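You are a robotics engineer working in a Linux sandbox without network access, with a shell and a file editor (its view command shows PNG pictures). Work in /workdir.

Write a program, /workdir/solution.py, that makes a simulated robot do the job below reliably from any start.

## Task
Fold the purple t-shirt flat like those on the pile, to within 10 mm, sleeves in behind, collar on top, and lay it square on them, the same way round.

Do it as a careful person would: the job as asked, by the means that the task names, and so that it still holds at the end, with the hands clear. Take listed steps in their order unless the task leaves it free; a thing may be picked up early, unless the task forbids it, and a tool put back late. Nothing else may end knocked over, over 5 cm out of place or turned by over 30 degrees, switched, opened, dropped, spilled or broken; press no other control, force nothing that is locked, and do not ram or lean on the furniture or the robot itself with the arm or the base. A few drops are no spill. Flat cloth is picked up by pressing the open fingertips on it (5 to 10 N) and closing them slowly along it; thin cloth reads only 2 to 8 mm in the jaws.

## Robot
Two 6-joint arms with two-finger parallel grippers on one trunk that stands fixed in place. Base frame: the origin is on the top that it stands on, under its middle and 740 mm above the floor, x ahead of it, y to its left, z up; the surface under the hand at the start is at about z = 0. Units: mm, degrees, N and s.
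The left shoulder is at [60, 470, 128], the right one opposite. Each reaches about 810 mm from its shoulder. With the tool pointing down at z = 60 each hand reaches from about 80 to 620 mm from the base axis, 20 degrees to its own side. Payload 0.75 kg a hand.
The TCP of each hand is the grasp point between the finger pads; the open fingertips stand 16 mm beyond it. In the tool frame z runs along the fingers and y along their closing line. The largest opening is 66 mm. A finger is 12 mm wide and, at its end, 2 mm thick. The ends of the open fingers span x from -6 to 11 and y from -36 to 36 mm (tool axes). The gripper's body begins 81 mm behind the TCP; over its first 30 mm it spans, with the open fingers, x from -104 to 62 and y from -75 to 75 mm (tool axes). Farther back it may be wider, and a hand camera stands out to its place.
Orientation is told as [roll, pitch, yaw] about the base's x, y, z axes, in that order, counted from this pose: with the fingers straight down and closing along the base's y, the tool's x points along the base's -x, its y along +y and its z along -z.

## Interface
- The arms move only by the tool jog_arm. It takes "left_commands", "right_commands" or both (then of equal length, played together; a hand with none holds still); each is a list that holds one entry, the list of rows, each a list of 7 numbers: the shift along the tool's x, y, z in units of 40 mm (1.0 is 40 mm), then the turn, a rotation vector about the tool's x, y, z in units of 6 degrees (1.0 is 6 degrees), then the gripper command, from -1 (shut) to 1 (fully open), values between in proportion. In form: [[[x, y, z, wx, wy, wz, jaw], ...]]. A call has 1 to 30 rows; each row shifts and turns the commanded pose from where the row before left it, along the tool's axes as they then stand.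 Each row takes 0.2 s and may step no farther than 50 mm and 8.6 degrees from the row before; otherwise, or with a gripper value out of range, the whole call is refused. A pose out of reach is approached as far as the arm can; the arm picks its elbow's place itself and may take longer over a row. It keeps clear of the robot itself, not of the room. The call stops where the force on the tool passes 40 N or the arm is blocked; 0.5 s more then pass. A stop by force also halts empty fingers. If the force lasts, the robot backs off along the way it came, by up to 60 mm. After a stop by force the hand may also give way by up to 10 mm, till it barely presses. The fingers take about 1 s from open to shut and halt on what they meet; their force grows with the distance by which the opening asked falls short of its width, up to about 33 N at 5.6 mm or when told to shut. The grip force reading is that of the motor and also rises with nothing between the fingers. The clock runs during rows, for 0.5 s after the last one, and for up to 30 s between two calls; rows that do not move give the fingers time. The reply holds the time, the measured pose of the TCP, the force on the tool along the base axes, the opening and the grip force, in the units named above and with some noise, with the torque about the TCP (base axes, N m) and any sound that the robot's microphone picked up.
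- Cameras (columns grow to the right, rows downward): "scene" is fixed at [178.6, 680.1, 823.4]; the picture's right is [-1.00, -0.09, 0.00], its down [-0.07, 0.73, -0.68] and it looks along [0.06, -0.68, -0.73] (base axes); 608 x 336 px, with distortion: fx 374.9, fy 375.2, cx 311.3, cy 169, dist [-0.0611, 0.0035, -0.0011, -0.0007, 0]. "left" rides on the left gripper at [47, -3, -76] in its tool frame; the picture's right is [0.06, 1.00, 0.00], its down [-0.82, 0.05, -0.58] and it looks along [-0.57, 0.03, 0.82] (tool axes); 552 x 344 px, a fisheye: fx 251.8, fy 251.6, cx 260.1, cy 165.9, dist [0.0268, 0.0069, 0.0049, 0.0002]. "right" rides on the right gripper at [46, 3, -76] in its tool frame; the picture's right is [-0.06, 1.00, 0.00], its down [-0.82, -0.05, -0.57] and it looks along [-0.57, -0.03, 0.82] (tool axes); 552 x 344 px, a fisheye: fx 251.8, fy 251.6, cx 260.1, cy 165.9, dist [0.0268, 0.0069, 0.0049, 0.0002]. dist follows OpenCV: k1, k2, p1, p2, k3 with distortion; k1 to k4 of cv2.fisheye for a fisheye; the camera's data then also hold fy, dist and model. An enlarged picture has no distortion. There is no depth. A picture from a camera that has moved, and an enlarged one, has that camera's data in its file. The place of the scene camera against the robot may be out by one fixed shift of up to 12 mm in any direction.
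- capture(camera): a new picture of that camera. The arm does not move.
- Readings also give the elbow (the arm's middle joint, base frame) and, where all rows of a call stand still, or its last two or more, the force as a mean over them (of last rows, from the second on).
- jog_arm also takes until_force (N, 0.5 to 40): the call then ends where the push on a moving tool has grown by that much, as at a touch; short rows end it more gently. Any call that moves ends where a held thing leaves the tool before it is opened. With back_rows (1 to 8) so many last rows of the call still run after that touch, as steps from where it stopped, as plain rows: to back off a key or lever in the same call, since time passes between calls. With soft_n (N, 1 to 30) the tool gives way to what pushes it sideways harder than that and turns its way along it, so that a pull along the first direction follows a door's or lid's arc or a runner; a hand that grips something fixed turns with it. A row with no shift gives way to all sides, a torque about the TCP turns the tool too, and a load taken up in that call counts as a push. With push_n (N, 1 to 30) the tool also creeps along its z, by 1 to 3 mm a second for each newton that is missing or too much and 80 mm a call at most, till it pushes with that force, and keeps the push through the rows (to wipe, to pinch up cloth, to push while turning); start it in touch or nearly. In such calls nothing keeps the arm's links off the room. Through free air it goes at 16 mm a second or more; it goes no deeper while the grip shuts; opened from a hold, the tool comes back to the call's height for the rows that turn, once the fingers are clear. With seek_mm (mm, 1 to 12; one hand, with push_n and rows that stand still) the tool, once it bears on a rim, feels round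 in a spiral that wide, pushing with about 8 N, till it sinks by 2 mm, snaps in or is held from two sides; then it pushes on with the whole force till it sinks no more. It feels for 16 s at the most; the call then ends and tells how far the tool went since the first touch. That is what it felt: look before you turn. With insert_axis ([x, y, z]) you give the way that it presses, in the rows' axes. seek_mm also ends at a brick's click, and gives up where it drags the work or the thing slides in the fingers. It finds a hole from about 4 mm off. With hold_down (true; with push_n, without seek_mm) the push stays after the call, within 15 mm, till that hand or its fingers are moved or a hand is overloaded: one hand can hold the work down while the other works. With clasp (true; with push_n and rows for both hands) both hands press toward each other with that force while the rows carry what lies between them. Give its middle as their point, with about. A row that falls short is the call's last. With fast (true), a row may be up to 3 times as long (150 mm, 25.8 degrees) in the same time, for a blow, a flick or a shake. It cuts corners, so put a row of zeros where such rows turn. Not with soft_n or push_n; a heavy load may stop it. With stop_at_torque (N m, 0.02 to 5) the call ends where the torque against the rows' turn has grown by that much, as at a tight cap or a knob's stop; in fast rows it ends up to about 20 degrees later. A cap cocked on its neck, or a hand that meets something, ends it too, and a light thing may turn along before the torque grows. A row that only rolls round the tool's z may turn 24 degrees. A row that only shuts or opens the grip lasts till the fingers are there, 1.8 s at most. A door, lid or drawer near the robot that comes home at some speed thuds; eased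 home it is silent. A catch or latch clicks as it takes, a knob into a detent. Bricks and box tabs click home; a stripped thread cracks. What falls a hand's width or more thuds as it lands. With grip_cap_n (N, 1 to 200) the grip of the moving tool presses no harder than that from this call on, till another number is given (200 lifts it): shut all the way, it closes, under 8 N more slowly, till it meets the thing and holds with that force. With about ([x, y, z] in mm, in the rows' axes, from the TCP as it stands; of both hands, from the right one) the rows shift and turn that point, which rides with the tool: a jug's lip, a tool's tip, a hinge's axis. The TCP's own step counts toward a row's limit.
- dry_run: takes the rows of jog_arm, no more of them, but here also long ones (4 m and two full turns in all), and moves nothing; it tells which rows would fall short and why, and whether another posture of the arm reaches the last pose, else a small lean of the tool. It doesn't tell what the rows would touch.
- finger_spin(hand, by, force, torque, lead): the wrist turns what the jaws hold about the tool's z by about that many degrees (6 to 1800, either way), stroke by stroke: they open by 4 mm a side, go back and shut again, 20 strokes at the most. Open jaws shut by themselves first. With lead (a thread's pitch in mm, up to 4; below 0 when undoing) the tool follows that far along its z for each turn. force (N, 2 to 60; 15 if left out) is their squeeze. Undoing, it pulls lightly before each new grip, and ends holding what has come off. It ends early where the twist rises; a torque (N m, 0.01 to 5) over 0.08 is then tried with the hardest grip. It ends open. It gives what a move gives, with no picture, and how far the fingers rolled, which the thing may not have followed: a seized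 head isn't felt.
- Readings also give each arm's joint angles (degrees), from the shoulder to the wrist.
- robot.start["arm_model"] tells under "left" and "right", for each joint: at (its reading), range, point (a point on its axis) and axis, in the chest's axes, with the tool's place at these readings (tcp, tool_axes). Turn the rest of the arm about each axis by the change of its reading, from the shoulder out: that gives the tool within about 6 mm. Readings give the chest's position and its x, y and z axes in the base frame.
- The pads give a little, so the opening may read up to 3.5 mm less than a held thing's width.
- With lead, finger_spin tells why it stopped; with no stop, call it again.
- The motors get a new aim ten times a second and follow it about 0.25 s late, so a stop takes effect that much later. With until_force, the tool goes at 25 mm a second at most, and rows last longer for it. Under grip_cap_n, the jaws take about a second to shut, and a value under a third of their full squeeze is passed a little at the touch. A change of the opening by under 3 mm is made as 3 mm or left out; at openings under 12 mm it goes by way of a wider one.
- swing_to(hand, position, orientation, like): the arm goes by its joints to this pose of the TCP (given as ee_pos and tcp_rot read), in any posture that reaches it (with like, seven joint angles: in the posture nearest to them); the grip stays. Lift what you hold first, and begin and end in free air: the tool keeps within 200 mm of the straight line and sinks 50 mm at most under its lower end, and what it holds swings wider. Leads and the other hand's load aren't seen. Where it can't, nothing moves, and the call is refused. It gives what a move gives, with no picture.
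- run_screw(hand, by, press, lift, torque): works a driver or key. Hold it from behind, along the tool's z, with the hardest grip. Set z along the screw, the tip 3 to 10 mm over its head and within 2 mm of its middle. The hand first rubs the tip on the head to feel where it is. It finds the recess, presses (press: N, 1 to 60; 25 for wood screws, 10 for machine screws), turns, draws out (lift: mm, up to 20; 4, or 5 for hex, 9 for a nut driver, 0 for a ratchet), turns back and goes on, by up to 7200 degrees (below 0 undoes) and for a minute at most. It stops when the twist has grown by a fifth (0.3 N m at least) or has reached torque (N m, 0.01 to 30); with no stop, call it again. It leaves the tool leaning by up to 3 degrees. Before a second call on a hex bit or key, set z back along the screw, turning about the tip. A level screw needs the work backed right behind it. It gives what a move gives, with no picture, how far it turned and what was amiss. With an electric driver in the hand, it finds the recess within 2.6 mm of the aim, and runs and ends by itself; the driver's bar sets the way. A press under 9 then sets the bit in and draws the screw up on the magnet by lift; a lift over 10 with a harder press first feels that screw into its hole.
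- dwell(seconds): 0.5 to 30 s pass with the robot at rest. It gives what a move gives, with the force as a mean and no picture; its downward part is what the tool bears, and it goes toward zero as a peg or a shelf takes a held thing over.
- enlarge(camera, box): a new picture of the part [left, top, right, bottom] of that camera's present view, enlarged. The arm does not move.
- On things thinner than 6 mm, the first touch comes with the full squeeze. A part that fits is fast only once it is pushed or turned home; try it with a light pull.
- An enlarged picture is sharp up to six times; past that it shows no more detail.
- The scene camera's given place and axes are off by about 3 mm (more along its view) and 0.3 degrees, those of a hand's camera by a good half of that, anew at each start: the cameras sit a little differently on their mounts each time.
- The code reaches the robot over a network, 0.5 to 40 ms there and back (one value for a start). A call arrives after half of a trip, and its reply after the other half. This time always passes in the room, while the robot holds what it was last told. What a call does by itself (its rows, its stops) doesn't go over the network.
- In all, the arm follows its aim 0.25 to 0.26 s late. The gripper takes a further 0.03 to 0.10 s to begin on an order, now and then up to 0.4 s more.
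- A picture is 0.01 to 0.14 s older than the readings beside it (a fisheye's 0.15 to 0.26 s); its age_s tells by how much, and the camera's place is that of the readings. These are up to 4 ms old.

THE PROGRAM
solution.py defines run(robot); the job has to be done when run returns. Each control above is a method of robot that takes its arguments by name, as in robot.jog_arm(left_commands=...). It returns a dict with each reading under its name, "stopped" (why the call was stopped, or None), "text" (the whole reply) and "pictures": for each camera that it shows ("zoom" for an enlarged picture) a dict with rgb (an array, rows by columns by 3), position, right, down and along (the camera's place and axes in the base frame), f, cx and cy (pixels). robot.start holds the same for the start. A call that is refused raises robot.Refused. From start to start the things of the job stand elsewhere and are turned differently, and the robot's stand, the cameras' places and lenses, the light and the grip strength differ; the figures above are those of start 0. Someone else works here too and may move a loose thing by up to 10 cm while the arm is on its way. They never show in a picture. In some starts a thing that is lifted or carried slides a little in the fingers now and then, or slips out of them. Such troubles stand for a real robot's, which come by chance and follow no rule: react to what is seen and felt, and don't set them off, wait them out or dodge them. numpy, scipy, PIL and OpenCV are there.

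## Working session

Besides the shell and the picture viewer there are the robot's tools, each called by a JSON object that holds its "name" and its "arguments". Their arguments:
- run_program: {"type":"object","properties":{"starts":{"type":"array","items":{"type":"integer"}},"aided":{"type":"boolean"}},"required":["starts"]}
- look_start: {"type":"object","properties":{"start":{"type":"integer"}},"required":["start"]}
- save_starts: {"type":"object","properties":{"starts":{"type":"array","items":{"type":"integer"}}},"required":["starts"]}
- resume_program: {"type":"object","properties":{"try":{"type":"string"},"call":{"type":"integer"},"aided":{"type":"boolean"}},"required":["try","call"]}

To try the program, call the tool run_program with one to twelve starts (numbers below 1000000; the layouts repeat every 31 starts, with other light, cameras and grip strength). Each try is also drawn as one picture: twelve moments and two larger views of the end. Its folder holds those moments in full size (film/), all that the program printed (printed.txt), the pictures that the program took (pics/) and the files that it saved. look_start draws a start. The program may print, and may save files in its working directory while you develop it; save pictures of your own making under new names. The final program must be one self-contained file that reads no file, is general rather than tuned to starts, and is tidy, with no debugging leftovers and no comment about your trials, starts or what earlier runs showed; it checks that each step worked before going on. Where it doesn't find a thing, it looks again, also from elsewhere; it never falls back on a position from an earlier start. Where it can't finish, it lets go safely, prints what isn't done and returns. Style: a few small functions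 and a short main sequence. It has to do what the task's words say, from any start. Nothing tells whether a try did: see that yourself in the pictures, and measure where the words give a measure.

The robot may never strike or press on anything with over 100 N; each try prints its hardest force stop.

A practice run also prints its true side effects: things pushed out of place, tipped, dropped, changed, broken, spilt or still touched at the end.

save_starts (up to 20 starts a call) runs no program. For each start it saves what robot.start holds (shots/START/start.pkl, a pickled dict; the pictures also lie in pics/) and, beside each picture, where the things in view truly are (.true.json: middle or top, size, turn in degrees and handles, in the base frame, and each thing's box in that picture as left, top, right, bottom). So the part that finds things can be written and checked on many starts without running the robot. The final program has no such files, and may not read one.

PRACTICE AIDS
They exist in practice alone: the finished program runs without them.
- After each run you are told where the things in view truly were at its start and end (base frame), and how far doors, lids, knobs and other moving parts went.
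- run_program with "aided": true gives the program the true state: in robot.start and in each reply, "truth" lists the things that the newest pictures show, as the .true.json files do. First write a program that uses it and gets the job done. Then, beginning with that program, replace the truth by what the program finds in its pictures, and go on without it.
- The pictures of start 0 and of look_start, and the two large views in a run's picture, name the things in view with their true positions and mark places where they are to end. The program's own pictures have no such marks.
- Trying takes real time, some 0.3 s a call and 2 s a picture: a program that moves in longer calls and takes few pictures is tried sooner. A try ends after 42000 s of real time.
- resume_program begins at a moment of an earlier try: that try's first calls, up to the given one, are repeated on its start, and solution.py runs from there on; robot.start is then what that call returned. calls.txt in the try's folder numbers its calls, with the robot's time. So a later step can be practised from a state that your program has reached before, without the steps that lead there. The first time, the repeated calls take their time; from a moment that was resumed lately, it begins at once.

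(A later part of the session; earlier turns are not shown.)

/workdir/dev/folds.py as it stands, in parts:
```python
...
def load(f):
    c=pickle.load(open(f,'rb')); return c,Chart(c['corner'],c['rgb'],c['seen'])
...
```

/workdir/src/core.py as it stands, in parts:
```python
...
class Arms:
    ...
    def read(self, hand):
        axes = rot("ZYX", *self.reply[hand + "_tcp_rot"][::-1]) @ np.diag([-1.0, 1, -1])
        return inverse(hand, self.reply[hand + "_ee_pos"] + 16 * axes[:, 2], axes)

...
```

View /tmp/a.png

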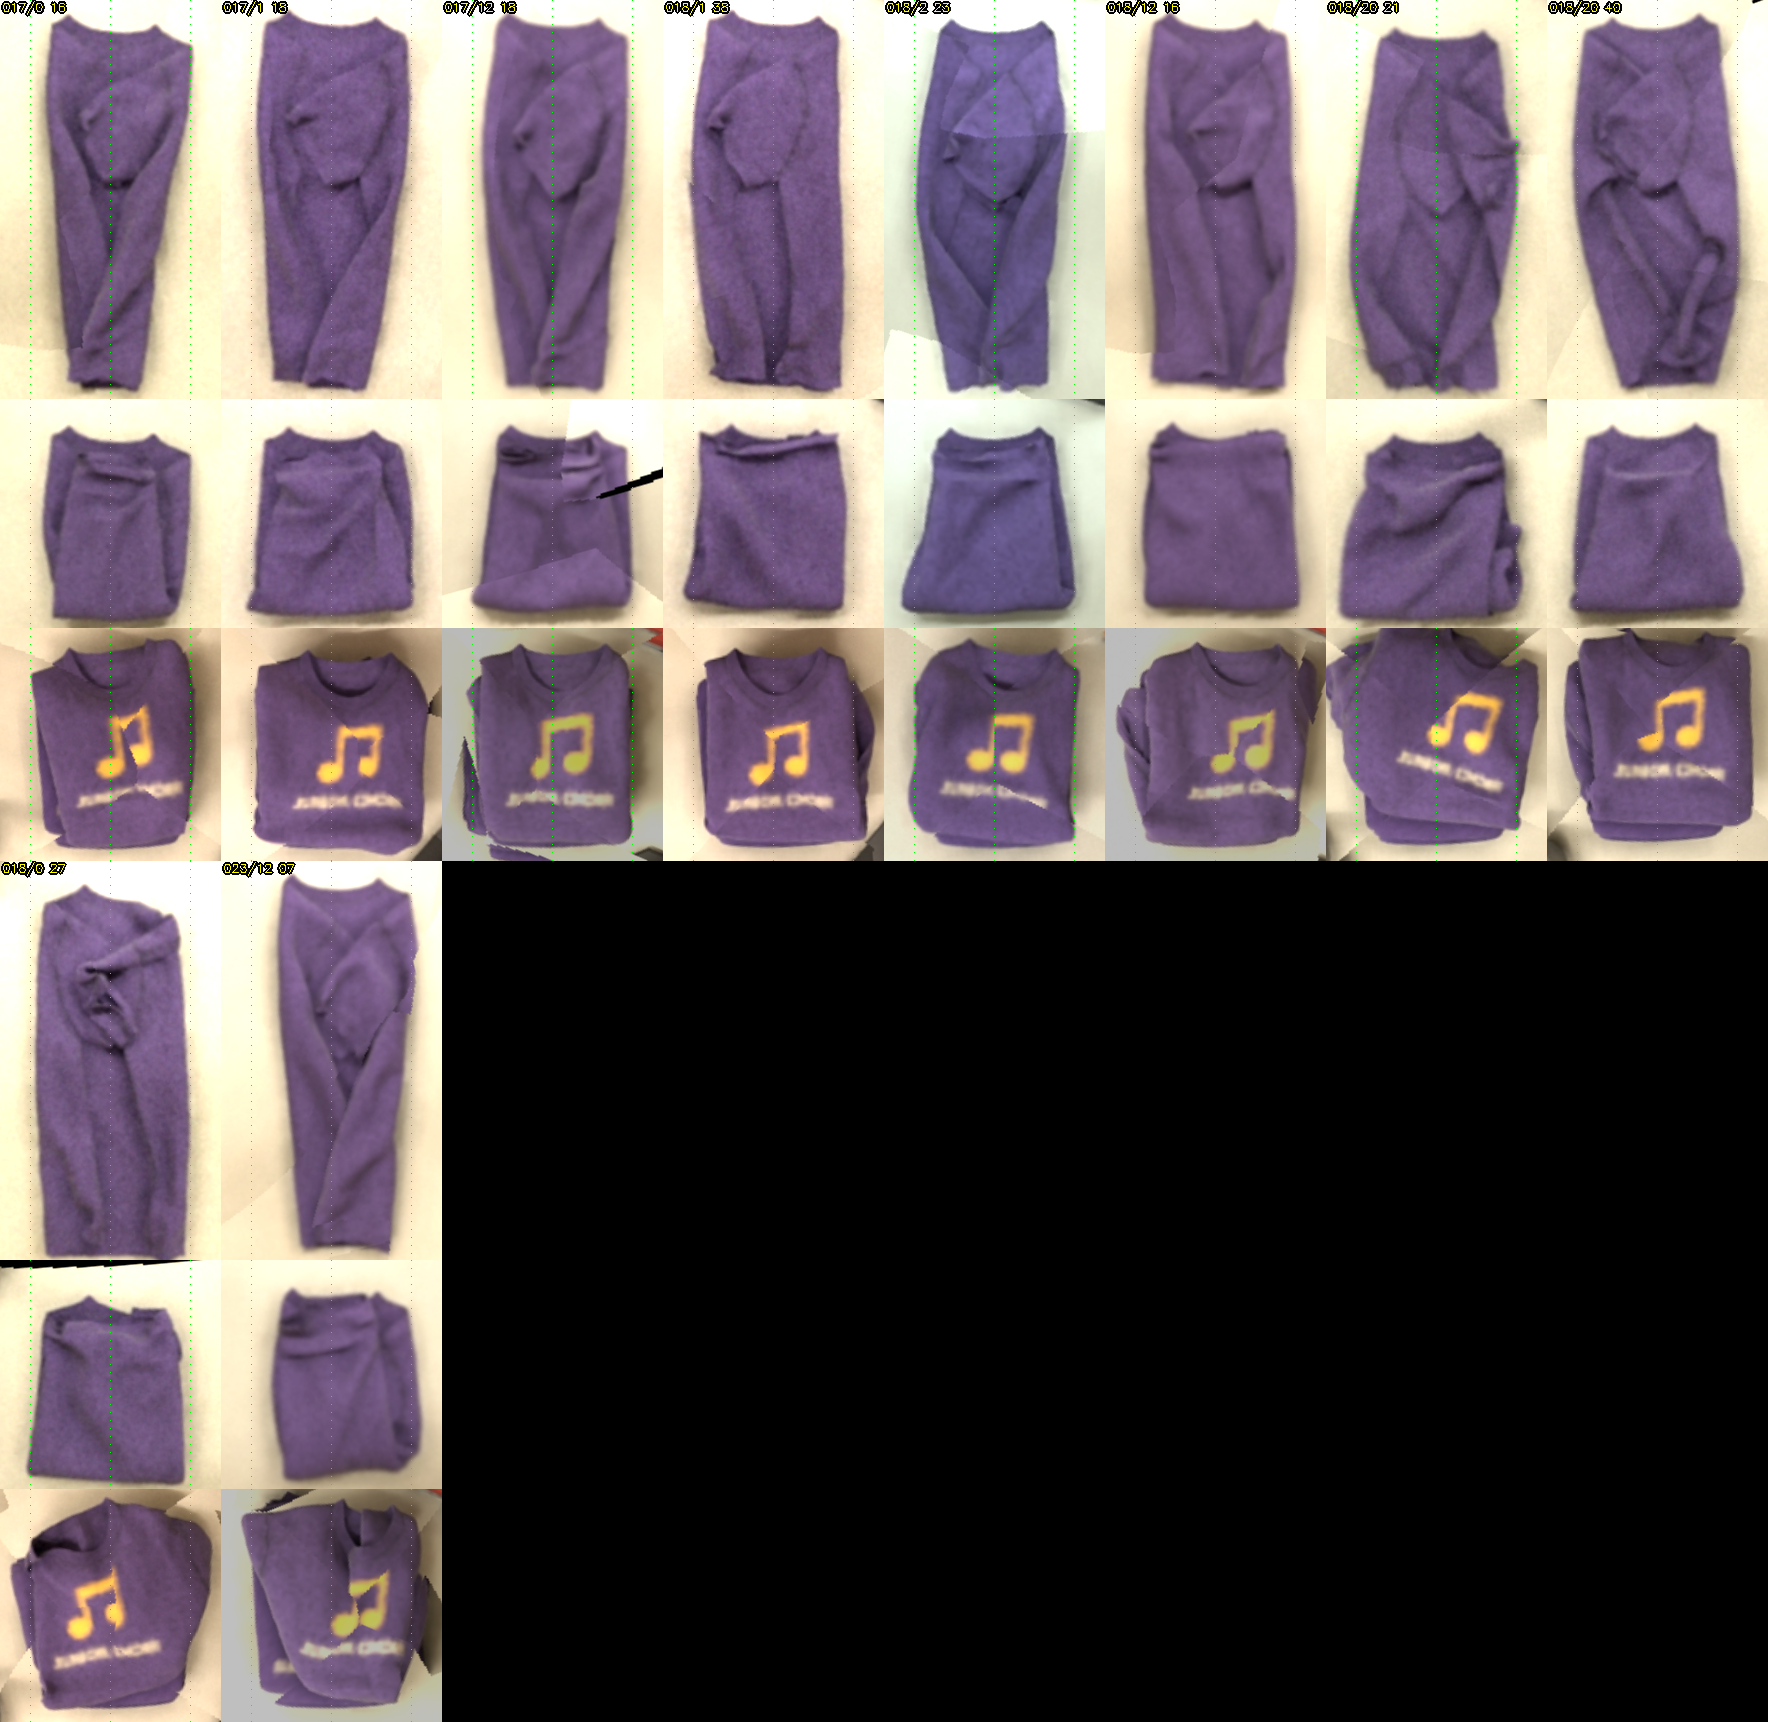

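```bash
cd /workdir/dev; python3 hull.py 017 017/0 017/1 017/12 018/1 018/2 018/12 018/20 018/0 023/12 2>&1 | sed 's/cams.*neck/neck/' | grep -v "dz -30\|dz 7"
```

```text
0 16 neck [  2. 119.] 1.0
   dz 0 u [-93.  94.] v [-114.  126.] size [188. 242.] fill 0.56
   dz 13 u [-92.  92.] v [-110.  119.] size [185. 230.] fill 0.56
   dz 22 u [-85.  89.] v [-108.  109.] size [175. 218.] fill 0.59
   dz 32 u [-76.  85.] v [-100.  101.] size [163. 202.] fill 0.60
1 18 neck [ 19. 106.] 2.0
   dz 0 u [-95. 109.] v [-124.  113.] size [205. 238.] fill 0.63
   dz 13 u [-96. 109.] v [-124.   99.] size [206. 224.] fill 0.67
   dz 22 u [-94. 106.] v [-122.   89.] size [202. 212.] fill 0.68
   dz 32 u [-87.  97.] v [-116.   79.] size [184. 196.] fill 0.65
12 18 neck [ 17. 111.] 2.0
   dz 0 u [-96.  94.] v [-113.  115.] size [191. 229.] fill 0.65
   dz 13 u [-94.  92.] v [-111.  106.] size [187. 218.] fill 0.65
   dz 22 u [-91.  89.] v [-108.   96.] size [181. 205.] fill 0.67
   dz 32 u [-85.  80.] v [-97.  84.] size [166. 182.] fill 0.65
1 38 neck [  3. 110.] 2.0
   dz 0 u [-90. 111.] v [-109.  115.] size [202. 225.] fill 0.64
   dz 13 u [-87. 101.] v [-108.  108.] size [189. 216.] fill 0.69
   dz 22 u [-83.  97.] v [-104.  100.] size [181. 205.] fill 0.71
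   dz 32 u [-76.  91.] v [-96.  92.] size [168. 189.] fill 0.64
2 23 neck [ 15. 111.] 2.0
   dz 0 u [-103.   93.] v [-115.  116.] size [197. 232.] fill 0.67
   dz 13 u [-101.   89.] v [-111.  105.] size [191. 217.] fill 0.71
   dz 22 u [-101.   85.] v [-109.   98.] size [187. 208.] fill 0.70
   dz 32 u [-95.  81.] v [-99.  90.] size [177. 190.] fill 0.70
12 16 neck [ 33. 111.] 2.0
   dz 0 u [-114.  103.] v [-116.  115.] size [217. 233.] fill 0.60
   dz 13 u [-101.  102.] v [-114.  107.] size [205. 222.] fill 0.65
   dz 22 u [-92. 102.] v [-109.  101.] size [195. 212.] fill 0.66
   dz 32 u [-83.  93.] v [-103.   93.] size [177. 197.] fill 0.64
20 21 neck [ 71. 110.] -30.0
   dz 0 u [-106.  123.] v [-105.  134.] size [229. 241.] fill 0.66
   dz 13 u [-95. 116.] v [-103.  119.] size [212. 223.] fill 0.65
   dz 22 u [-87. 111.] v [-97. 109.] size [199. 207.] fill 0.63
   dz 32 u [-78. 105.] v [-88.  97.] size [184. 186.] fill 0.59
20 40 neck [ 31. 114.] -19.0
   dz 0 u [-104.  110.] v [-107.  121.] size [215. 229.] fill 0.67
   dz 13 u [-104.  105.] v [-100.  114.] size [209. 215.] fill 0.66
   dz 22 u [-99.  99.] v [-94. 103.] size [199. 199.] fill 0.65
   dz 32 u [-90.  92.] v [-84.  93.] size [183. 177.] fill 0.61
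0 27 neck [-46. 115.] 10.0
   dz 0 u [-114.  113.] v [-113.  131.] size [228. 245.] fill 0.61
   dz 13 u [-108.  106.] v [-112.  123.] size [215. 237.] fill 0.62
   dz 22 u [-99.  95.] v [-112.  115.] size [195. 229.] fill 0.63
   dz 32 u [-92.  84.] v [-107.  108.] size [177. 216.] fill 0.61
12 07 neck [ 47. 111.] 5.0
   dz 0 u [-101.  107.] v [-114.  122.] size [210. 238.] fill 0.55
   dz 13 u [-100.  104.] v [-111.  117.] size [206. 228.] fill 0.51
   dz 22 u [-92. 101.] v [-109.  109.] size [194. 219.] fill 0.51
   dz 32 u [-82.  98.] v [-105.   99.] size [180. 206.] fill 0.51
```

View /tmp/a.png

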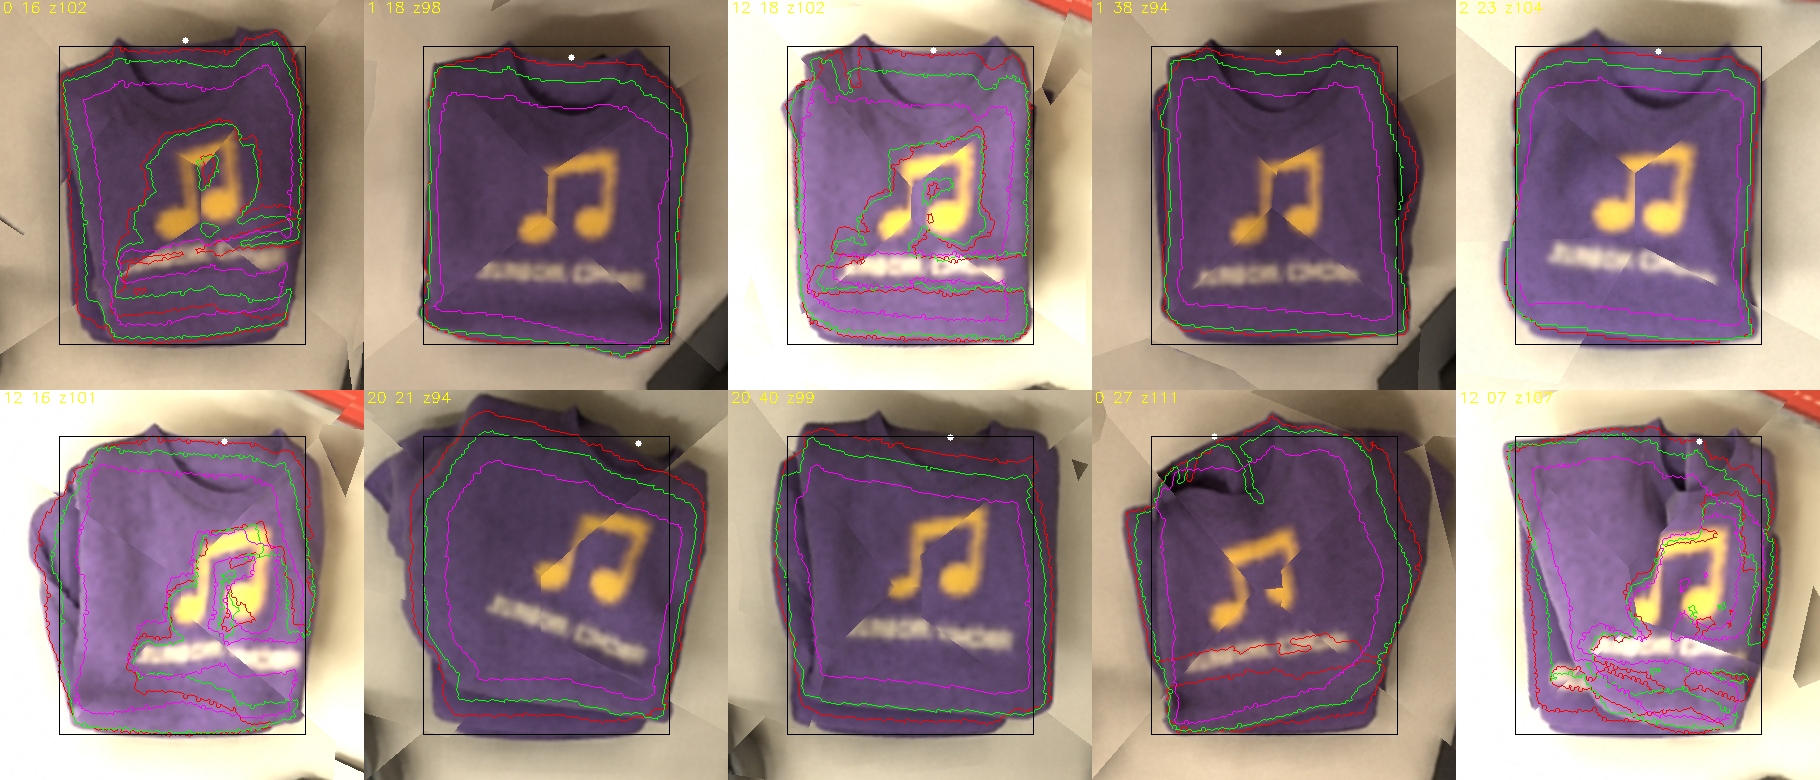

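```bash
cd /workdir/dev; python3 -c "
import pickle,glob
c=pickle.load(open(glob.glob('/workdir/runs/018_start2/c23*')[0],'rb')); print(c['truth']); print(c['pile'])"; cat folds.py | head -50; tail -12 /workdir/runs/018_start2/printed.txt | cut -c1-600
```

```text
{'name': 'purple choir t-shirt', 'centre': [274.0, -116.0, 78.0], 'corners': [[387.0, -40.0, 67.0], [185.0, -36.0, 78.0], [176.0, -214.0, 74.0], [381.0, -217.0, 63.0]], 'top_z': 104.0, 'own_corners': [[373.0, -64.0, 68.0], [350.0, -174.0, 69.0], [300.0, -73.0, 87.0], [306.0, -143.0, 83.0]], 'lies_open': 0.29, 'neck': [395.0, -137.0, 64.0]}
{'name': 'folded purple t-shirt', 'centre': [284.0, -121.0, 52.0], 'size': [189.0, 229.0, 21.0], 'yaw': -89.0, 'tilt': 0, 'foot_top_z': [42.0, 62.0]}
"""folds.py RUN scale ncol start:flatregex:regex ... -> /tmp/a.png ; charts in the frame of the flat fit (collar up), prints side profiles"""
import sys,glob,pickle,numpy as np,cv2,os,re
src=open('/workdir/src/core.py').read(); exec(src)
run=sys.argv[1]; sc=float(sys.argv[2]); nc=int(sys.argv[3]); ims=[]
U=float(os.environ.get('U',255)); V0,V1=map(float,os.environ.get('VR','-35,465').split(','))
def load(f):
    c=pickle.load(open(f,'rb')); return c,Chart(c['corner'],c['rgb'],c['seen'])
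for a in sys.argv[4:]:
    s,*pat=a.split(':'); r=run
    if '/' in s: r,s=s.split('/')
    d=f'/workdir/runs/{r}_start{s}' if r!='m' else f'/tmp/m_start{s}'
    fs=sorted(glob.glob(d+'/c[0-9]*.pkl')); nm=lambda f:os.path.basename(f)[1:-4]
    k=[i for i,f in enumerate(fs) if re.search(pat[0] if pat and pat[0] else 'shoulders|hem|flat',nm(f))]
    if not k: continue
    k=k[-1]; flat=Shirt(load(fs[k])[1])
    fr=Frame(flat.place([0,0]),flat.course([0,0],[0,425]))
    for f in fs[k:]:
        if len(pat)>1 and not re.search(pat[1],nm(f)): continue
        if re.search('end|pat|pile',nm(f)): continue
        c,ch=load(f)
        uv=np.stack(np.meshgrid(np.arange(-U,U,1/sc),np.arange(V1,V0,-1/sc)),-1)
        cells=((fr.world(uv)-ch.corner)/CELL).astype(np.float32)
        im=cv2.remap(c['rgb'][:,:,::-1],cells[...,1],cells[...,0],cv2.INTER_LINEAR)
        im=np.clip((255*(im/255.)**0.8-float(os.environ.get('B',25)))*float(os.environ.get('C',1.35)),0,255).astype(np.uint8)
        px=lambda p:np.c_[(np.atleast_2d(p)[:,0]+U)*sc,(V1-np.atleast_2d(p)[:,1])*sc].round().astype(np.int32)
        for u in (-94.5,94.5):
            for v in range(0,430,20): cv2.circle(im,tuple(px(fr.local(flat.place([u,v])))[0]),1,(0,255,0),-1)
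        t=c['truth']
        if t:
            for j,p in enumerate(t['own_corners']+[t['neck']]): cv2.circle(im,tuple(px(fr.local(np.array(p[:2])))[0]),2,[(0,0,255),(0,128,255),(255,255,0),(0,255,0),(255,255,255)][j],-1)
        log=open(d+'/log.txt').read().split('== chart '+nm(f))[1].split('== chart')[0]
        for g in re.findall(r"'(left|right)': \(array\(\[\s*(-?\d+)\.,\s*(-?\d+)\.\]\), (-?\d+), array\(\[\s*(-?\d+)\.,\s*(-?\d+)\.",log):
            col=(0,255,255) if g[0]=='left' else (255,0,255)
            cv2.circle(im,tuple(px(fr.local(np.array(g[1:3],float)))[0]),3,col,1); cv2.drawMarker(im,tuple(px(fr.local(np.array(g[4:6],float)))[0]),col,1,6)
        mask=largest(ndimage.binary_opening(ch.cloth)); ac=np.arange(0,270.)
        prof=[[int(ac[ch.at(mask,flat.place(grid(sd*ac,[v])))>0].max(initial=0)) for v in (20,80,150,215,280,340,385)] for sd in (-1,1)]
        if not os.environ.get('Q'): print(s,nm(f),*prof,'z',t and t['top_z'])
        n=f"{s} {nm(f)}"+(f" z{t['top_z']:.0f}" if t else '')
        cv2.putText(im,n,(2,11),0,0.4,(0,0,0),3); cv2.putText(im,n,(2,11),0,0.4,(0,255,255),1); ims.append(im)
    if os.environ.get('ROW'):
        while len(ims)%nc: ims.append(np.zeros_like(ims[0]))
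ims=[np.pad(i,((0,1),(0,1),(0,0))) for i in ims]
while len(ims)%nc: ims.append(np.zeros_like(ims[0]))
cv2.imwrite(os.environ.get('OUT','/tmp/a.png'),np.vstack([np.hstack(ims[i:i+nc]) for i in range(0,len(ims),nc)]))
```

```bash
cd /workdir/runs; for d in 017_start0 017_start1 017_start12 018_start1 018_start2 018_start12 018_start20 023_start12; do echo $d; grep -E "^profile|^\{'|^package|^JUDGE" $d/log.txt | cut -c1-170; done
```

```text
017_start0
{'su': (140, 170), 'sleeve': 86, 'sv': 295, 'corner': 54, 'hem': 412, 'ctop': 1, 'clean': 28, 'margin': 34, 'peek': True}
profile [[119, 106, 94, 87, 81, 75, 73], [157, 157, 158, 156, 220, 218, 149]]
profile [[41, 49, 52, 53, 55, 66, 74], [158, 160, 158, 155, 221, 216, 151]]
profile [[44, 54, 60, 62, 70, 76, 74], [105, 100, 97, 91, 89, 90, 90]]
profile [[48, 53, 58, 60, 67, 72, 69], [34, 45, 49, 63, 77, 87, 88]]
package Frame(origin=array([230.7, 207.9]), angle=np.float64(165.69778043330336)) [167.1 214.7] -69.66522411730504 72.5782235191304
JUDGE size [181.3 224.6] off [1.1 2.1] print [[16.0, 26.0, 37.0], [22.0, 22.0, 31.0], [15.0, 29.0, 35.0]]
{'su': (165, 135), 'sleeve': 86, 'sv': 295, 'corner': 64, 'hem': 412, 'ctop': 0.75, 'clean': 45, 'margin': 50, 'peek': False}
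017_start1
{'su': (165, 135), 'sleeve': 86, 'sv': 295, 'corner': 64, 'hem': 412, 'ctop': 1, 'clean': 28, 'margin': 34, 'peek': False}
profile [[131, 117, 106, 95, 88, 83, 79], [159, 158, 158, 156, 221, 220, 150]]
profile [[56, 66, 72, 73, 77, 81, 81], [158, 158, 158, 157, 219, 220, 150]]
profile [[59, 66, 74, 75, 79, 83, 80], [115, 108, 100, 92, 89, 88, 85]]
profile [[68, 75, 76, 78, 84, 82, 78], [45, 58, 68, 77, 87, 86, 84]]
package Frame(origin=array([223.7, 204.2]), angle=np.float64(164.35729143592746)) [183.3 210.8] -91.96180395868772 89.96127445006607
JUDGE size [197.7 216.9] off [  7.3 -10.8] print [[21.0, 10.0, 22.0], [21.0, 12.0, 23.0], [14.0, 9.0, 28.0]]
{'su': (140, 170), 'sleeve': 86, 'sv': 275, 'corner': 54, 'hem': 412, 'ctop': 0.75, 'clean': 45, 'margin': 34, 'peek': True}
{'su': (165, 135), 'sleeve': 86, 'sv': 275, 'corner': 64, 'hem': 412, 'ctop': 1, 'clean': 28, 'margin': 50, 'peek': False}
{'su': (140, 170), 'sleeve': 86, 'sv': 295, 'corner': 54, 'hem': 412, 'ctop': 1, 'clean': 28, 'margin': 50, 'peek': False}
{'su': (165, 135), 'sleeve': 86, 'sv': 295, 'corner': 64, 'hem': 412, 'ctop': 0.75, 'clean': 45, 'margin': 50, 'peek': True}
017_start12
{'su': (165, 135), 'sleeve': 86, 'sv': 275, 'corner': 64, 'hem': 412, 'ctop': 1, 'clean': 28, 'margin': 50, 'peek': True}
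profile [[129, 118, 102, 92, 84, 76, 70], [158, 157, 157, 157, 222, 220, 152]]
profile [[55, 58, 67, 64, 66, 71, 68], [157, 158, 158, 157, 221, 219, 150]]
profile [[62, 69, 77, 76, 79, 75, 68], [134, 119, 107, 95, 88, 84, 83]]
profile [[55, 65, 71, 74, 79, 74, 66], [57, 64, 67, 79, 82, 83, 81]]
package Frame(origin=array([216. , 200.2]), angle=np.float64(163.0174562035371)) [176.7 207.8] -88.51651258591308 86.77769111967734
JUDGE size [182.3 212. ] off [ 0.2 -4. ] print [[13.0, 26.0, 40.0], [9.0, 14.0, 25.0], [5.0, 13.0, 27.0]]
{'su': (140, 170), 'sleeve': 86, 'sv': 295, 'corner': 54, 'hem': 412, 'ctop': 1, 'clean': 28, 'margin': 34, 'peek': False}
018_start1
{'order': 'B', 'sv': 262, 'corner': 68, 'hem': 422, 'margin': 50}
profile [[167, 150, 126, 107, 92, 82, 73], [160, 160, 156, 156, 220, 221, 149]]
profile [[68, 66, 67, 62, 61, 61, 65], [159, 160, 157, 157, 221, 218, 147]]
profile [[53, 59, 62, 69, 71, 69, 67], [180, 157, 139, 120, 103, 92, 83]]
profile [[54, 57, 58, 64, 68, 70, 71], [76, 82, 82, 91, 89, 88, 80]]
package Frame(origin=array([212.8, 209.2]), angle=np.float64(161.4876097790573)) [171.  210.1] -73.63013971774134 83.20672131925167
{'order': 'C', 'sv': 295, 'corner': 68, 'hem': 422, 'margin': 50}
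profile [[76, 97, 123, 126, 229, 213, 154], [158, 157, 157, 165, 206, 198, 145]]
profile [[113, 145, 163, 157, 147, 141, 135], [156, 156, 161, 169, 216, 210, 151]]
{'order': 'A', 'sv': 290, 'corner': 68, 'hem': 422, 'margin': 50}
profile [[130, 117, 104, 95, 86, 82, 75], [165, 159, 158, 156, 222, 221, 148]]
profile [[68, 80, 79, 84, 88, 84, 79], [167, 157, 157, 157, 221, 221, 149]]
profile [[72, 84, 89, 96, 94, 86, 80], [126, 112, 85, 78, 75, 74, 72]]
profile [[75, 87, 91, 96, 93, 86, 79], [83, 86, 85, 81, 76, 75, 71]]
package Frame(origin=array([199.3, 202.9]), angle=np.float64(160.6952775236506)) [181.1 205.7] -90.59807995001425 87.77607276404417
JUDGE size [199.7 223.3] off [9.6 2.4] fill 0.929 print [[6.0, 10.0, 25.0], [2.0, 10.0, 20.0], [4.0, 13.0, 22.0]]
018_start2
{'order': 'B', 'sv': 262, 'corner': 68, 'hem': 422, 'margin': 50}
profile [[159, 139, 125, 110, 100, 93, 83], [159, 157, 157, 154, 223, 217, 152]]
profile [[66, 76, 87, 95, 88, 79, 70], [161, 158, 157, 157, 224, 218, 153]]
profile [[54, 65, 76, 86, 82, 75, 69], [177, 152, 127, 108, 94, 81, 69]]
profile [[63, 76, 85, 92, 87, 79, 70], [66, 66, 74, 75, 84, 77, 70]]
package Frame(origin=array([221.6, 240.9]), angle=np.float64(153.25405626811164)) [194.2 209.6] -96.1512909862112 96.123052440151
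JUDGE size [197.2 228.3] off [-4.9  0.8] fill 0.923 print [[3.0, 13.0, 29.0], [-3.0, 24.0, 28.0], [-4.0, 12.0, 33.0]]
{'order': 'C', 'sv': 295, 'corner': 68, 'hem': 422, 'margin': 50}
018_start12
{'order': 'A', 'sv': 290, 'corner': 68, 'hem': 422, 'margin': 50}
profile [[186, 152, 130, 115, 107, 97, 93], [159, 158, 156, 152, 221, 218, 151]]
profile [[80, 77, 74, 75, 76, 71, 78], [160, 158, 156, 157, 221, 218, 148]]
profile [[75, 73, 79, 82, 81, 84, 82], [129, 118, 110, 102, 94, 91, 85]]
profile [[84, 76, 77, 81, 83, 83, 82], [85, 94, 106, 103, 95, 93, 85]]
package Frame(origin=array([214.5, 211.4]), angle=np.float64(167.09824796360408)) [180.6 207.7] -84.49964151648206 89.96415768629521
JUDGE size [215.6 230.9] off [-4.8 -1.2] fill 0.877 print [[37.0, 18.0, 21.0], [37.0, 18.0, 13.0], [29.0, 16.0, 17.0]]
{'order': 'B', 'sv': 262, 'corner': 68, 'hem': 422, 'margin': 50}
018_start20
{'order': 'B', 'sv': 262, 'corner': 68, 'hem': 422, 'margin': 50}
profile [[131, 117, 102, 89, 81, 74, 70], [159, 156, 156, 157, 166, 162, 149]]
profile [[54, 83, 91, 88, 79, 72, 67], [158, 156, 157, 156, 166, 164, 149]]
profile [[61, 85, 93, 89, 80, 74, 69], [159, 159, 144, 115, 94, 75, 73]]
profile [[77, 93, 102, 93, 85, 76, 72], [71, 68, 84, 93, 90, 75, 71]]
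package Frame(origin=array([210.2, 204.7]), angle=np.float64(158.72101392573327)) [206.3 209.9] -102.16723437347217 100.75399719618088
JUDGE size [227.4 237.7] off [ 8.7 13.8] fill 0.799 print [[37.0, 35.0, 26.0], [20.0, 53.0, 21.0], [15.0, 30.0, 24.0]]
{'order': 'C', 'sv': 295, 'corner': 68, 'hem': 422, 'margin': 50}
profile [[59, 74, 90, 122, 231, 189, 146], [156, 159, 159, 160, 218, 209, 152]]
profile [[67, 85, 101, 107, 106, 100, 93], [156, 158, 159, 158, 219, 209, 151]]
profile [[67, 82, 101, 110, 107, 101, 96], [67, 84, 101, 134, 221, 213, 154]]
profile [[54, 73, 92, 103, 106, 103, 97], [79, 96, 103, 100, 92, 84, 78]]
package Frame(origin=array([207.3, 190.8]), angle=np.float64(159.87104068027776)) [192.5 210.8] -94.87357542750033 95.42609724692687
JUDGE size [214.8 225.7] off [2.3 7.6] fill 0.861 print [[25.0, 39.0, 25.0], [22.0, 38.0, 24.0], [15.0, 35.0, 25.0]]
023_start12
{'mirror': 88, 'half': 80, 'sv': 272, 'corner': 64, 'hem': 414, 'margin': 84}
profile [[180, 152, 130, 113, 101, 90, 81], [159, 157, 156, 156, 222, 220, 150]]
profile [[70, 69, 69, 67, 67, 65, 72], [159, 158, 155, 156, 222, 218, 151]]
profile [[48, 49, 49, 56, 62, 67, 67], [163, 153, 137, 120, 110, 103, 93]]
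profile [[41, 43, 44, 49, 56, 61, 64], [71, 81, 84, 92, 98, 100, 91]]
package Frame(origin=array([222.2, 198. ]), angle=np.float64(164.1426343807752)) [172.2 213. ] -69.87199528118693 81.02798211322941
JUDGE no print 5989
```

```bash
cd /workdir/dev; for d in 017_start12 017_start1 018_start2 018_start12 018_start1 023_start12; do echo $d $(ls ../runs/$d | grep "^c[0-9]" | sed 's/.pkl//' | tr '\n' ' '); done; ROW=1 U=200 python3 folds.py 018 0.72 6 "017/12:^11_:^1[1-6]_" "017/1:^11_:^1[1-6]_" "018/2:^16_:^(1[6-9]|2[01])_" "018/12:^09_:^(09|1[0-4])_" "018/1:^31_:^3[1-6]_" | cut -c1-120
```

```text
017_start12 c01_pile c02_heap c03_loosen c04_rope c05_corners c06_shoulders c07_smooth c08_shoulders c09_smooth c10_shoulders c11_smooth c12_sleeve c13_corner c14_sleeve c15_corner c16_half c17_pile c18_end c19_heap c20_loosen c21_rope c22_corners
017_start1 c01_pile c02_heap c03_loosen c04_rope c05_corners c06_shoulders c07_smooth c08_shoulders c09_smooth c10_shoulders c11_smooth c12_sleeve c13_corner c14_sleeve c15_corner c16_half c17_pile c18_end
018_start2 c01_pile c02_heap c03_loosen c04_rope c05_corners c06_rope c07_corners c08_rope c09_corners c10_heap c11_heap c12_heap c13_rope c14_corners c15_shoulders c16_smooth c17_sleeve c18_corner c19_sleeve c20_corner c21_half c22_pile c23_end c24_heap c25_loosen c26_rope c27_corners c28_rope c29_corners c30_shoulders c31_smooth c32_shoulders
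018_start12 c01_pile c02_heap c03_loosen c04_rope c05_corners c06_shoulders c07_smooth c08_shoulders c09_smooth c10_sleeve c11_corner c12_sleeve c13_corner c14_half c15_pile c16_end c17_heap c18_loosen c19_rope c20_corners c21_rope c22_corners c23_rope c24_corners c25_rope c26_heap c27_loosen c28_rope c29_corners
018_start1 c01_pile c02_heap c03_loosen c04_rope c05_corners c06_shoulders c07_smooth c08_sleeve c09_corner c10_sleeve c11_corner c12_half c13_pile c14_heap c15_loosen c16_rope c17_loosen c18_rope c19_corners c20_shoulders c21_shoulders c22_smooth c23_shoulders c24_smooth c25_corner c26_sleeve c27_heap c28_rope c29_corners c30_shoulders c31_smooth c32_sleeve c33_corner c34_sleeve c35_corner c36_half c37_pile c38_end
023_start12 c01_sleeve c02_corner c03_sleeve c04_corner c05_half c06_pile c07_end
12 11_smooth [159, 159, 156, 159, 223, 217, 145] [158, 159, 158, 156, 220, 220, 152] z 17.0
12 12_sleeve [128, 118, 104, 94, 85, 78, 72] [158, 157, 156, 156, 220, 220, 154] z 28.0
12 13_corner [51, 59, 69, 68, 73, 78, 73] [163, 161, 158, 155, 220, 220, 148] z 36.0
12 14_sleeve [54, 65, 75, 77, 81, 76, 71] [147, 128, 113, 97, 88, 85, 81] z 33.0
12 15_corner [49, 61, 71, 77, 81, 76, 71] [68, 71, 73, 82, 84, 85, 81] z 37.0
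12 16_half [0, 0, 0, 90, 79, 74, 67] [0, 0, 0, 84, 92, 85, 81] z 45.0
1 11_smooth [161, 159, 155, 155, 224, 216, 155] [158, 158, 158, 155, 219, 219, 151] z 17.0
1 12_sleeve [127, 115, 105, 97, 88, 83, 78] [163, 160, 158, 155, 219, 223, 151] z 24.0
1 13_corner [48, 60, 73, 73, 79, 83, 80] [165, 162, 158, 155, 217, 219, 141] z 35.0
1 14_sleeve [48, 60, 70, 73, 79, 82, 76] [128, 116, 104, 95, 92, 91, 88] z 35.0
1 15_corner [57, 67, 73, 80, 86, 83, 78] [59, 70, 76, 84, 90, 91, 88] z 34.0
1 16_half [0, 0, 0, 88, 86, 81, 76] [0, 0, 0, 97, 96, 93, 84] z 47.0
2 16_smooth [161, 158, 154, 156, 220, 222, 148] [161, 157, 157, 155, 221, 216, 156] z 13.0
2 17_sleeve [131, 117, 106, 96, 89, 83, 76] [159, 155, 155, 153, 219, 214, 152] z 29.0
2 18_corner [59, 72, 85, 96, 91, 83, 76] [156, 153, 151, 151, 216, 212, 147] z 35.0
2 19_sleeve [59, 72, 85, 95, 93, 83, 74] [156, 132, 108, 91, 81, 68, 63] z 35.0
2 20_corner [59, 74, 85, 94, 91, 79, 69] [63, 62, 68, 71, 79, 73, 68] z 35.0
2 21_half [0, 0, 0, 109, 93, 76, 72] [0, 0, 0, 89, 86, 73, 68] z 46.0
12 09_smooth [159, 158, 156, 154, 222, 208, 157] [162, 157, 155, 155, 221, 218, 154] z 17.0
12 10_sleeve [157, 129, 113, 101, 92, 85, 81] [159, 157, 154, 151, 215, 216, 152] z 30.0
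12 11_corner [54, 55, 62, 66, 67, 66, 68] [170, 163, 157, 155, 219, 216, 143] z 35.0
12 12_sleeve [50, 55, 68, 75, 77, 79, 77] [141, 126, 112, 102, 94, 90, 86] z 28.0
12 13_corner [54, 55, 66, 73, 75, 77, 75] [103, 104, 110, 104, 96, 92, 87] z 30.0
12 14_half [0, 0, 0, 75, 80, 77, 77] [0, 0, 0, 80, 102, 94, 91] z 40.0
1 31_smooth [159, 158, 156, 153, 225, 219, 153] [169, 158, 156, 154, 221, 223, 150] z 15.0
1 32_sleeve [130, 120, 108, 97, 91, 86, 79] [167, 157, 156, 154, 221, 223, 145] z 24.0
1 33_corner [64, 78, 81, 88, 91, 86, 81] [167, 154, 153, 151, 218, 219, 145] z 34.0
1 34_sleeve [64, 80, 88, 97, 95, 86, 79] [126, 107, 83, 76, 73, 73, 72] z 33.0
1 35_corner [64, 78, 88, 95, 91, 84, 77] [89, 89, 85, 80, 76, 75, 72] z 33.0
1 36_half [0, 0, 0, 99, 88, 82, 83] [0, 0, 0, 82, 84, 84, 76] z 46.0
```

View /tmp/a.png

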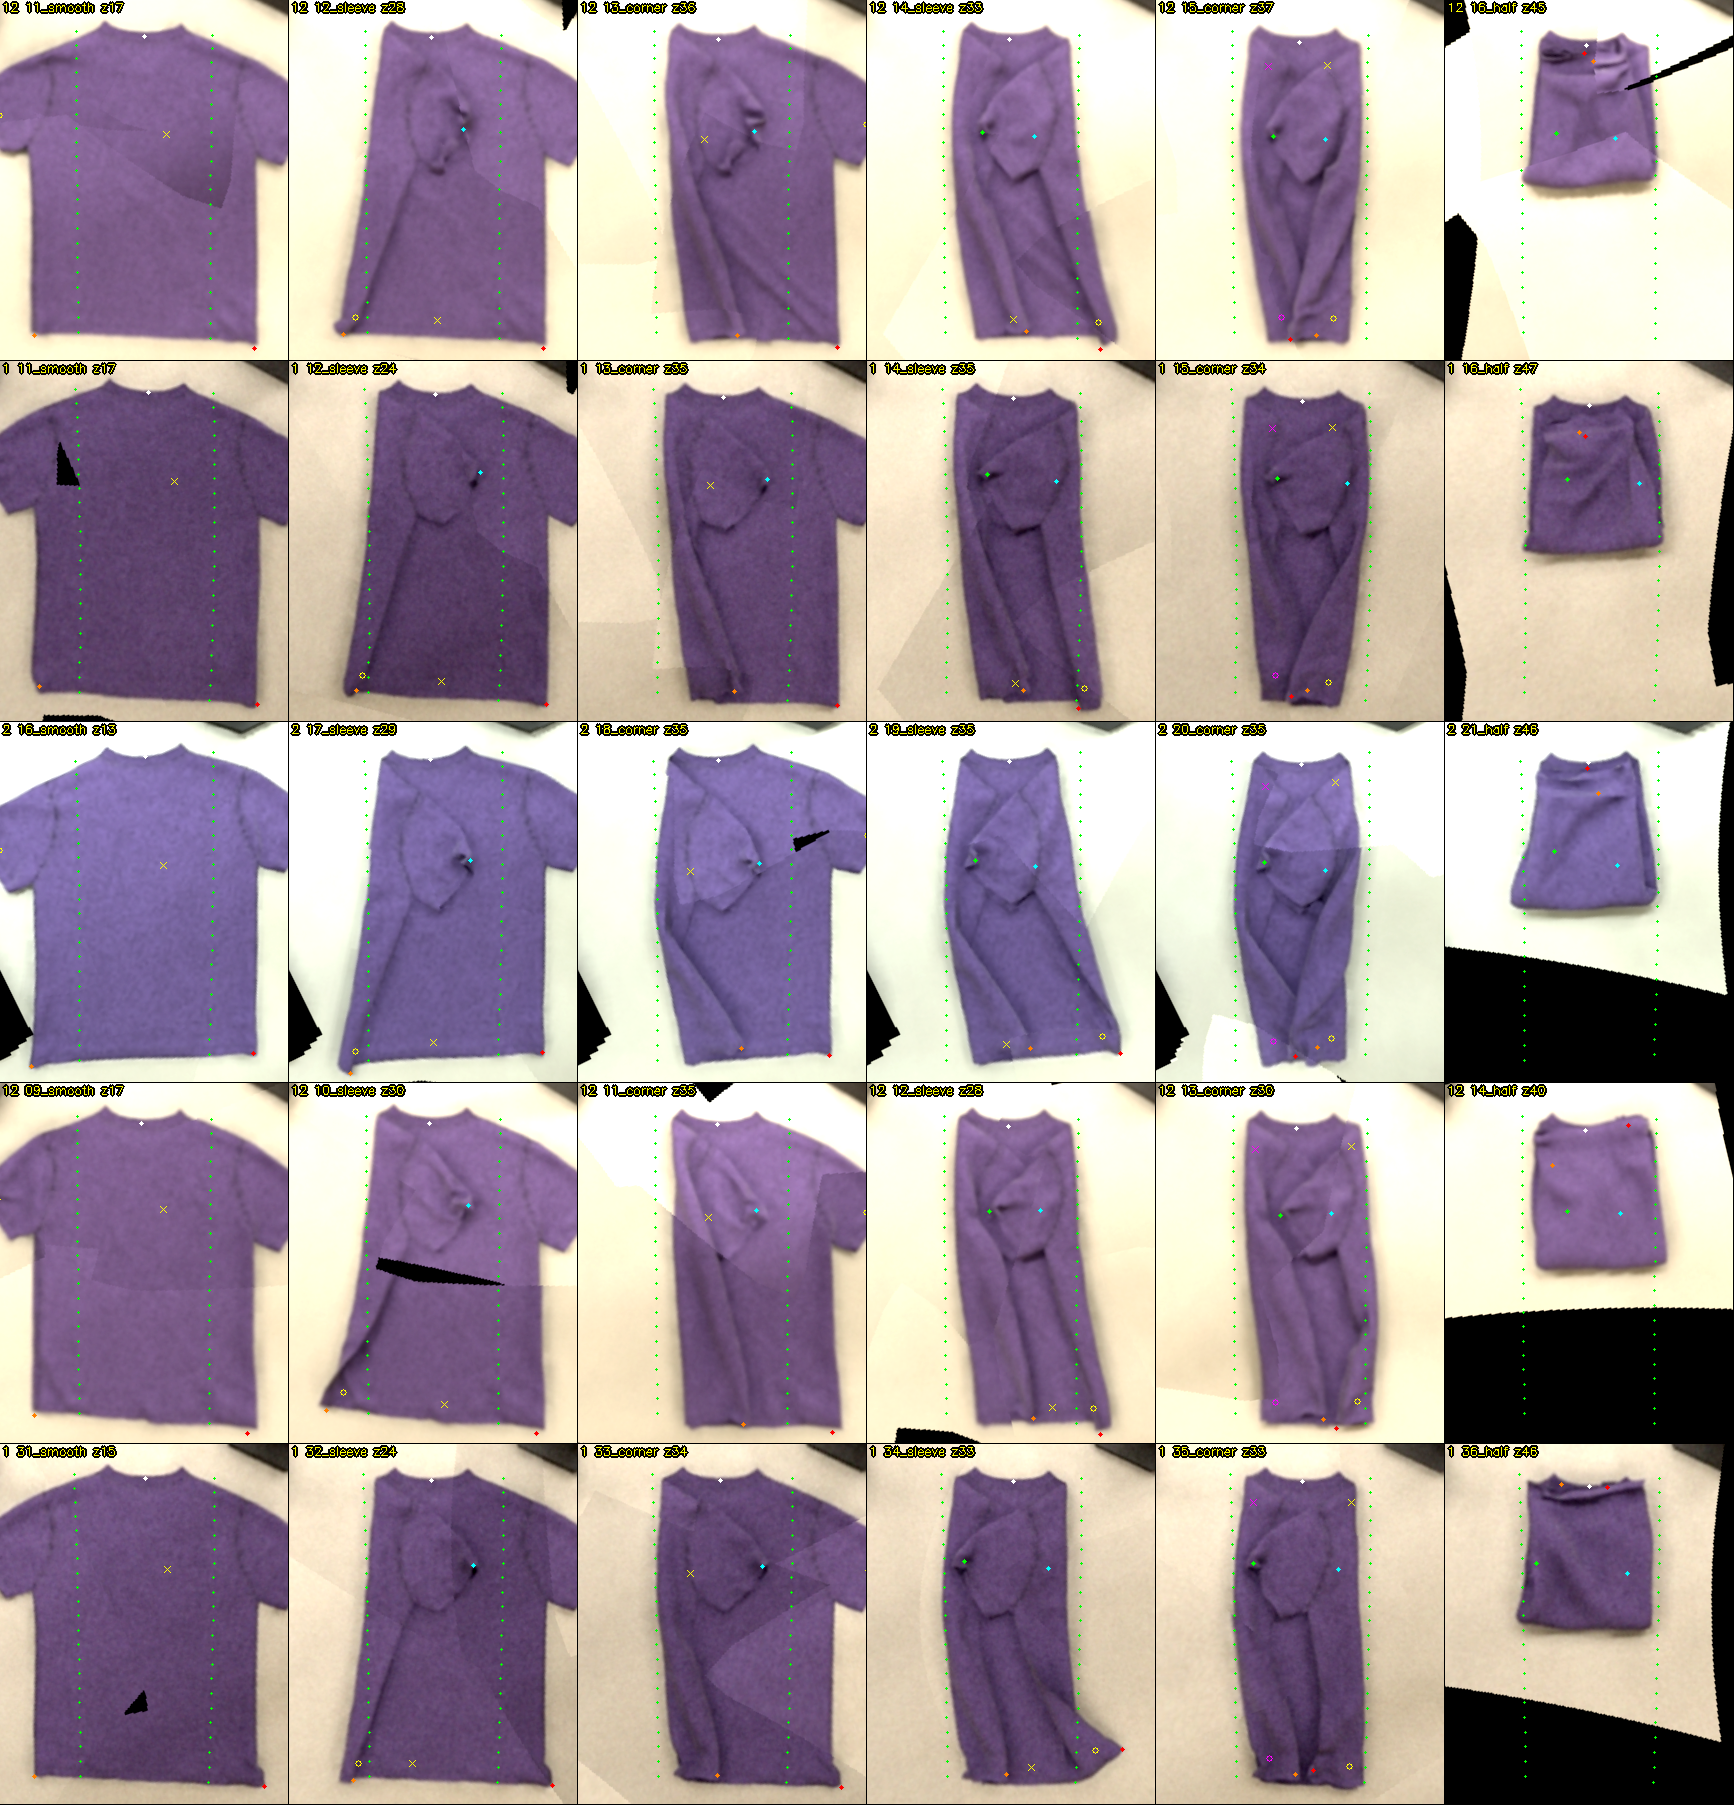

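```bash
cd /workdir/runs; cat > /workdir/dev/steps.py <<'E'
import sys,glob,os,re,collections,numpy as np
T=collections.defaultdict(list)
for run in sys.argv[1:]:
    for d in sorted(glob.glob(f'/workdir/runs/{run}_start*'),key=lambda d:int(d.split('start')[-1])):
        L=open(d+'/log.txt').read().split('\n'); seq=[]; real=0; t0=0; t=0
        for l in L:
            m=re.search(r' t=([\d.]+) dt=.* real=(\d+)',l)
            if m: real+=int(m[2]); t=float(m[1])
            if l.startswith('== chart'):
                n=l.split()[2][3:]; T[n].append((real,t-t0)); real=0; t0=t
                if n!='rope': seq.append({'pile':'P','heap':'h','loosen':'l','corners':'C','shoulders':'S','smooth':'m','hem':'H','sleeve':'s','corner':'c','half':'f','end':'E','missed':'?'}.get(n,n))
            if l.startswith('shirt') and l.endswith('True'): seq[-1]+='^'
            if l.startswith('TROUBLE'): seq.append('!')
        print(os.path.basename(d),''.join(seq))
for n,v in T.items(): print(n,len(v),np.mean(v,0).round())
E
python3 /workdir/dev/steps.py 017 018; grep -h "^TROUBLE" 01[78]_*/log.txt | cut -c1-110 | sed 's/[0-9.]\+/N/g' | sort | uniq -c | sort -rn
```

```text
017_start0 PhlCSmSmscscfPEh^lC^
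017_start1 PhlCSmSmSmscscfPE!!!!!
017_start3 PhlCSmSmscscfP!hllC
017_start6 PhlCSmscscfPEhllC
017_start9 PhlCSmSmscscfPEhll
017_start12 PhlCSmSmSmscscfPEhlC^
017_start14 PhlCCHSmSmSmCSm
017_start20 PhllC^lllCS^l
017_start21 PhlCSmSmscsc!hllCSmC
017_start24 PhllllC^lllC
017_start26 PhlClClll
017_start27 PhlClC^ClC^
018_start0 PhlC!hSmSmCSSSCSSmscscfPE
018_start1 PhlCSmscscfP!hllCSSmSmcs!hCSmscscfPE
018_start2 PhlCC^C!h!h!hCSmscscfPEhlC^C^SmS
018_start3 PhlCSmSmcscs!?fPEhlC^CSmscscfPE
018_start11 PhlCC^C^CSmscscfPEhl^CClC
018_start12 PhlCSmSmscscfPEh^lC^CC^!hlC
018_start14 PhlClCSCS!hlClCC^C
018_start20 PhlC!hSmSmCSmscscfPEhl^ClCSmSmcscsfPE
018_start21 PhlC!hSmSmcscsfPEh^lC^lCCH^lCC
018_start24 PhlC!hSmSmCSmcscsfPEhlCllC^C
018_start26 PhlCCCClCS^CSmscscfPE
018_start27 Phl!hlCllCSmSmSm!hlCSmSmcscsfP!?!
pile 44 [33. 61.]
heap 50 [99. 22.]
loosen 75 [162.  21.]
rope 118 [215.  24.]
corners 84 [279.  31.]
shoulders 61 [164.  29.]
smooth 51 [54. 22.]
sleeve 43 [76. 20.]
corner 43 [72. 20.]
half 20 [115.  20.]
end 17 [253.  46.]
hem 2 [158.  30.]
missed 2 [100.  24.]
      7 TROUBLE the pinch caught nothing
      4 TROUBLE N the shirt is not in view
      3 TROUBLE stopped in row N (right hand): the held thing left the tool; the commanded pose is now the measured on
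      2 TROUBLE the cloth is out of reach
      2 TROUBLE N the cloth is out of reach
      2 TROUBLE N stopped in row N (left hand): the held thing left the tool; the commanded pose is now the measured o
      1 TROUBLE stopped in row N (left hand): the held thing left the tool; the commanded pose is now the measured one
      1 TROUBLE N the pinch caught nothing
      1 TROUBLE N a side did not stay folded
```

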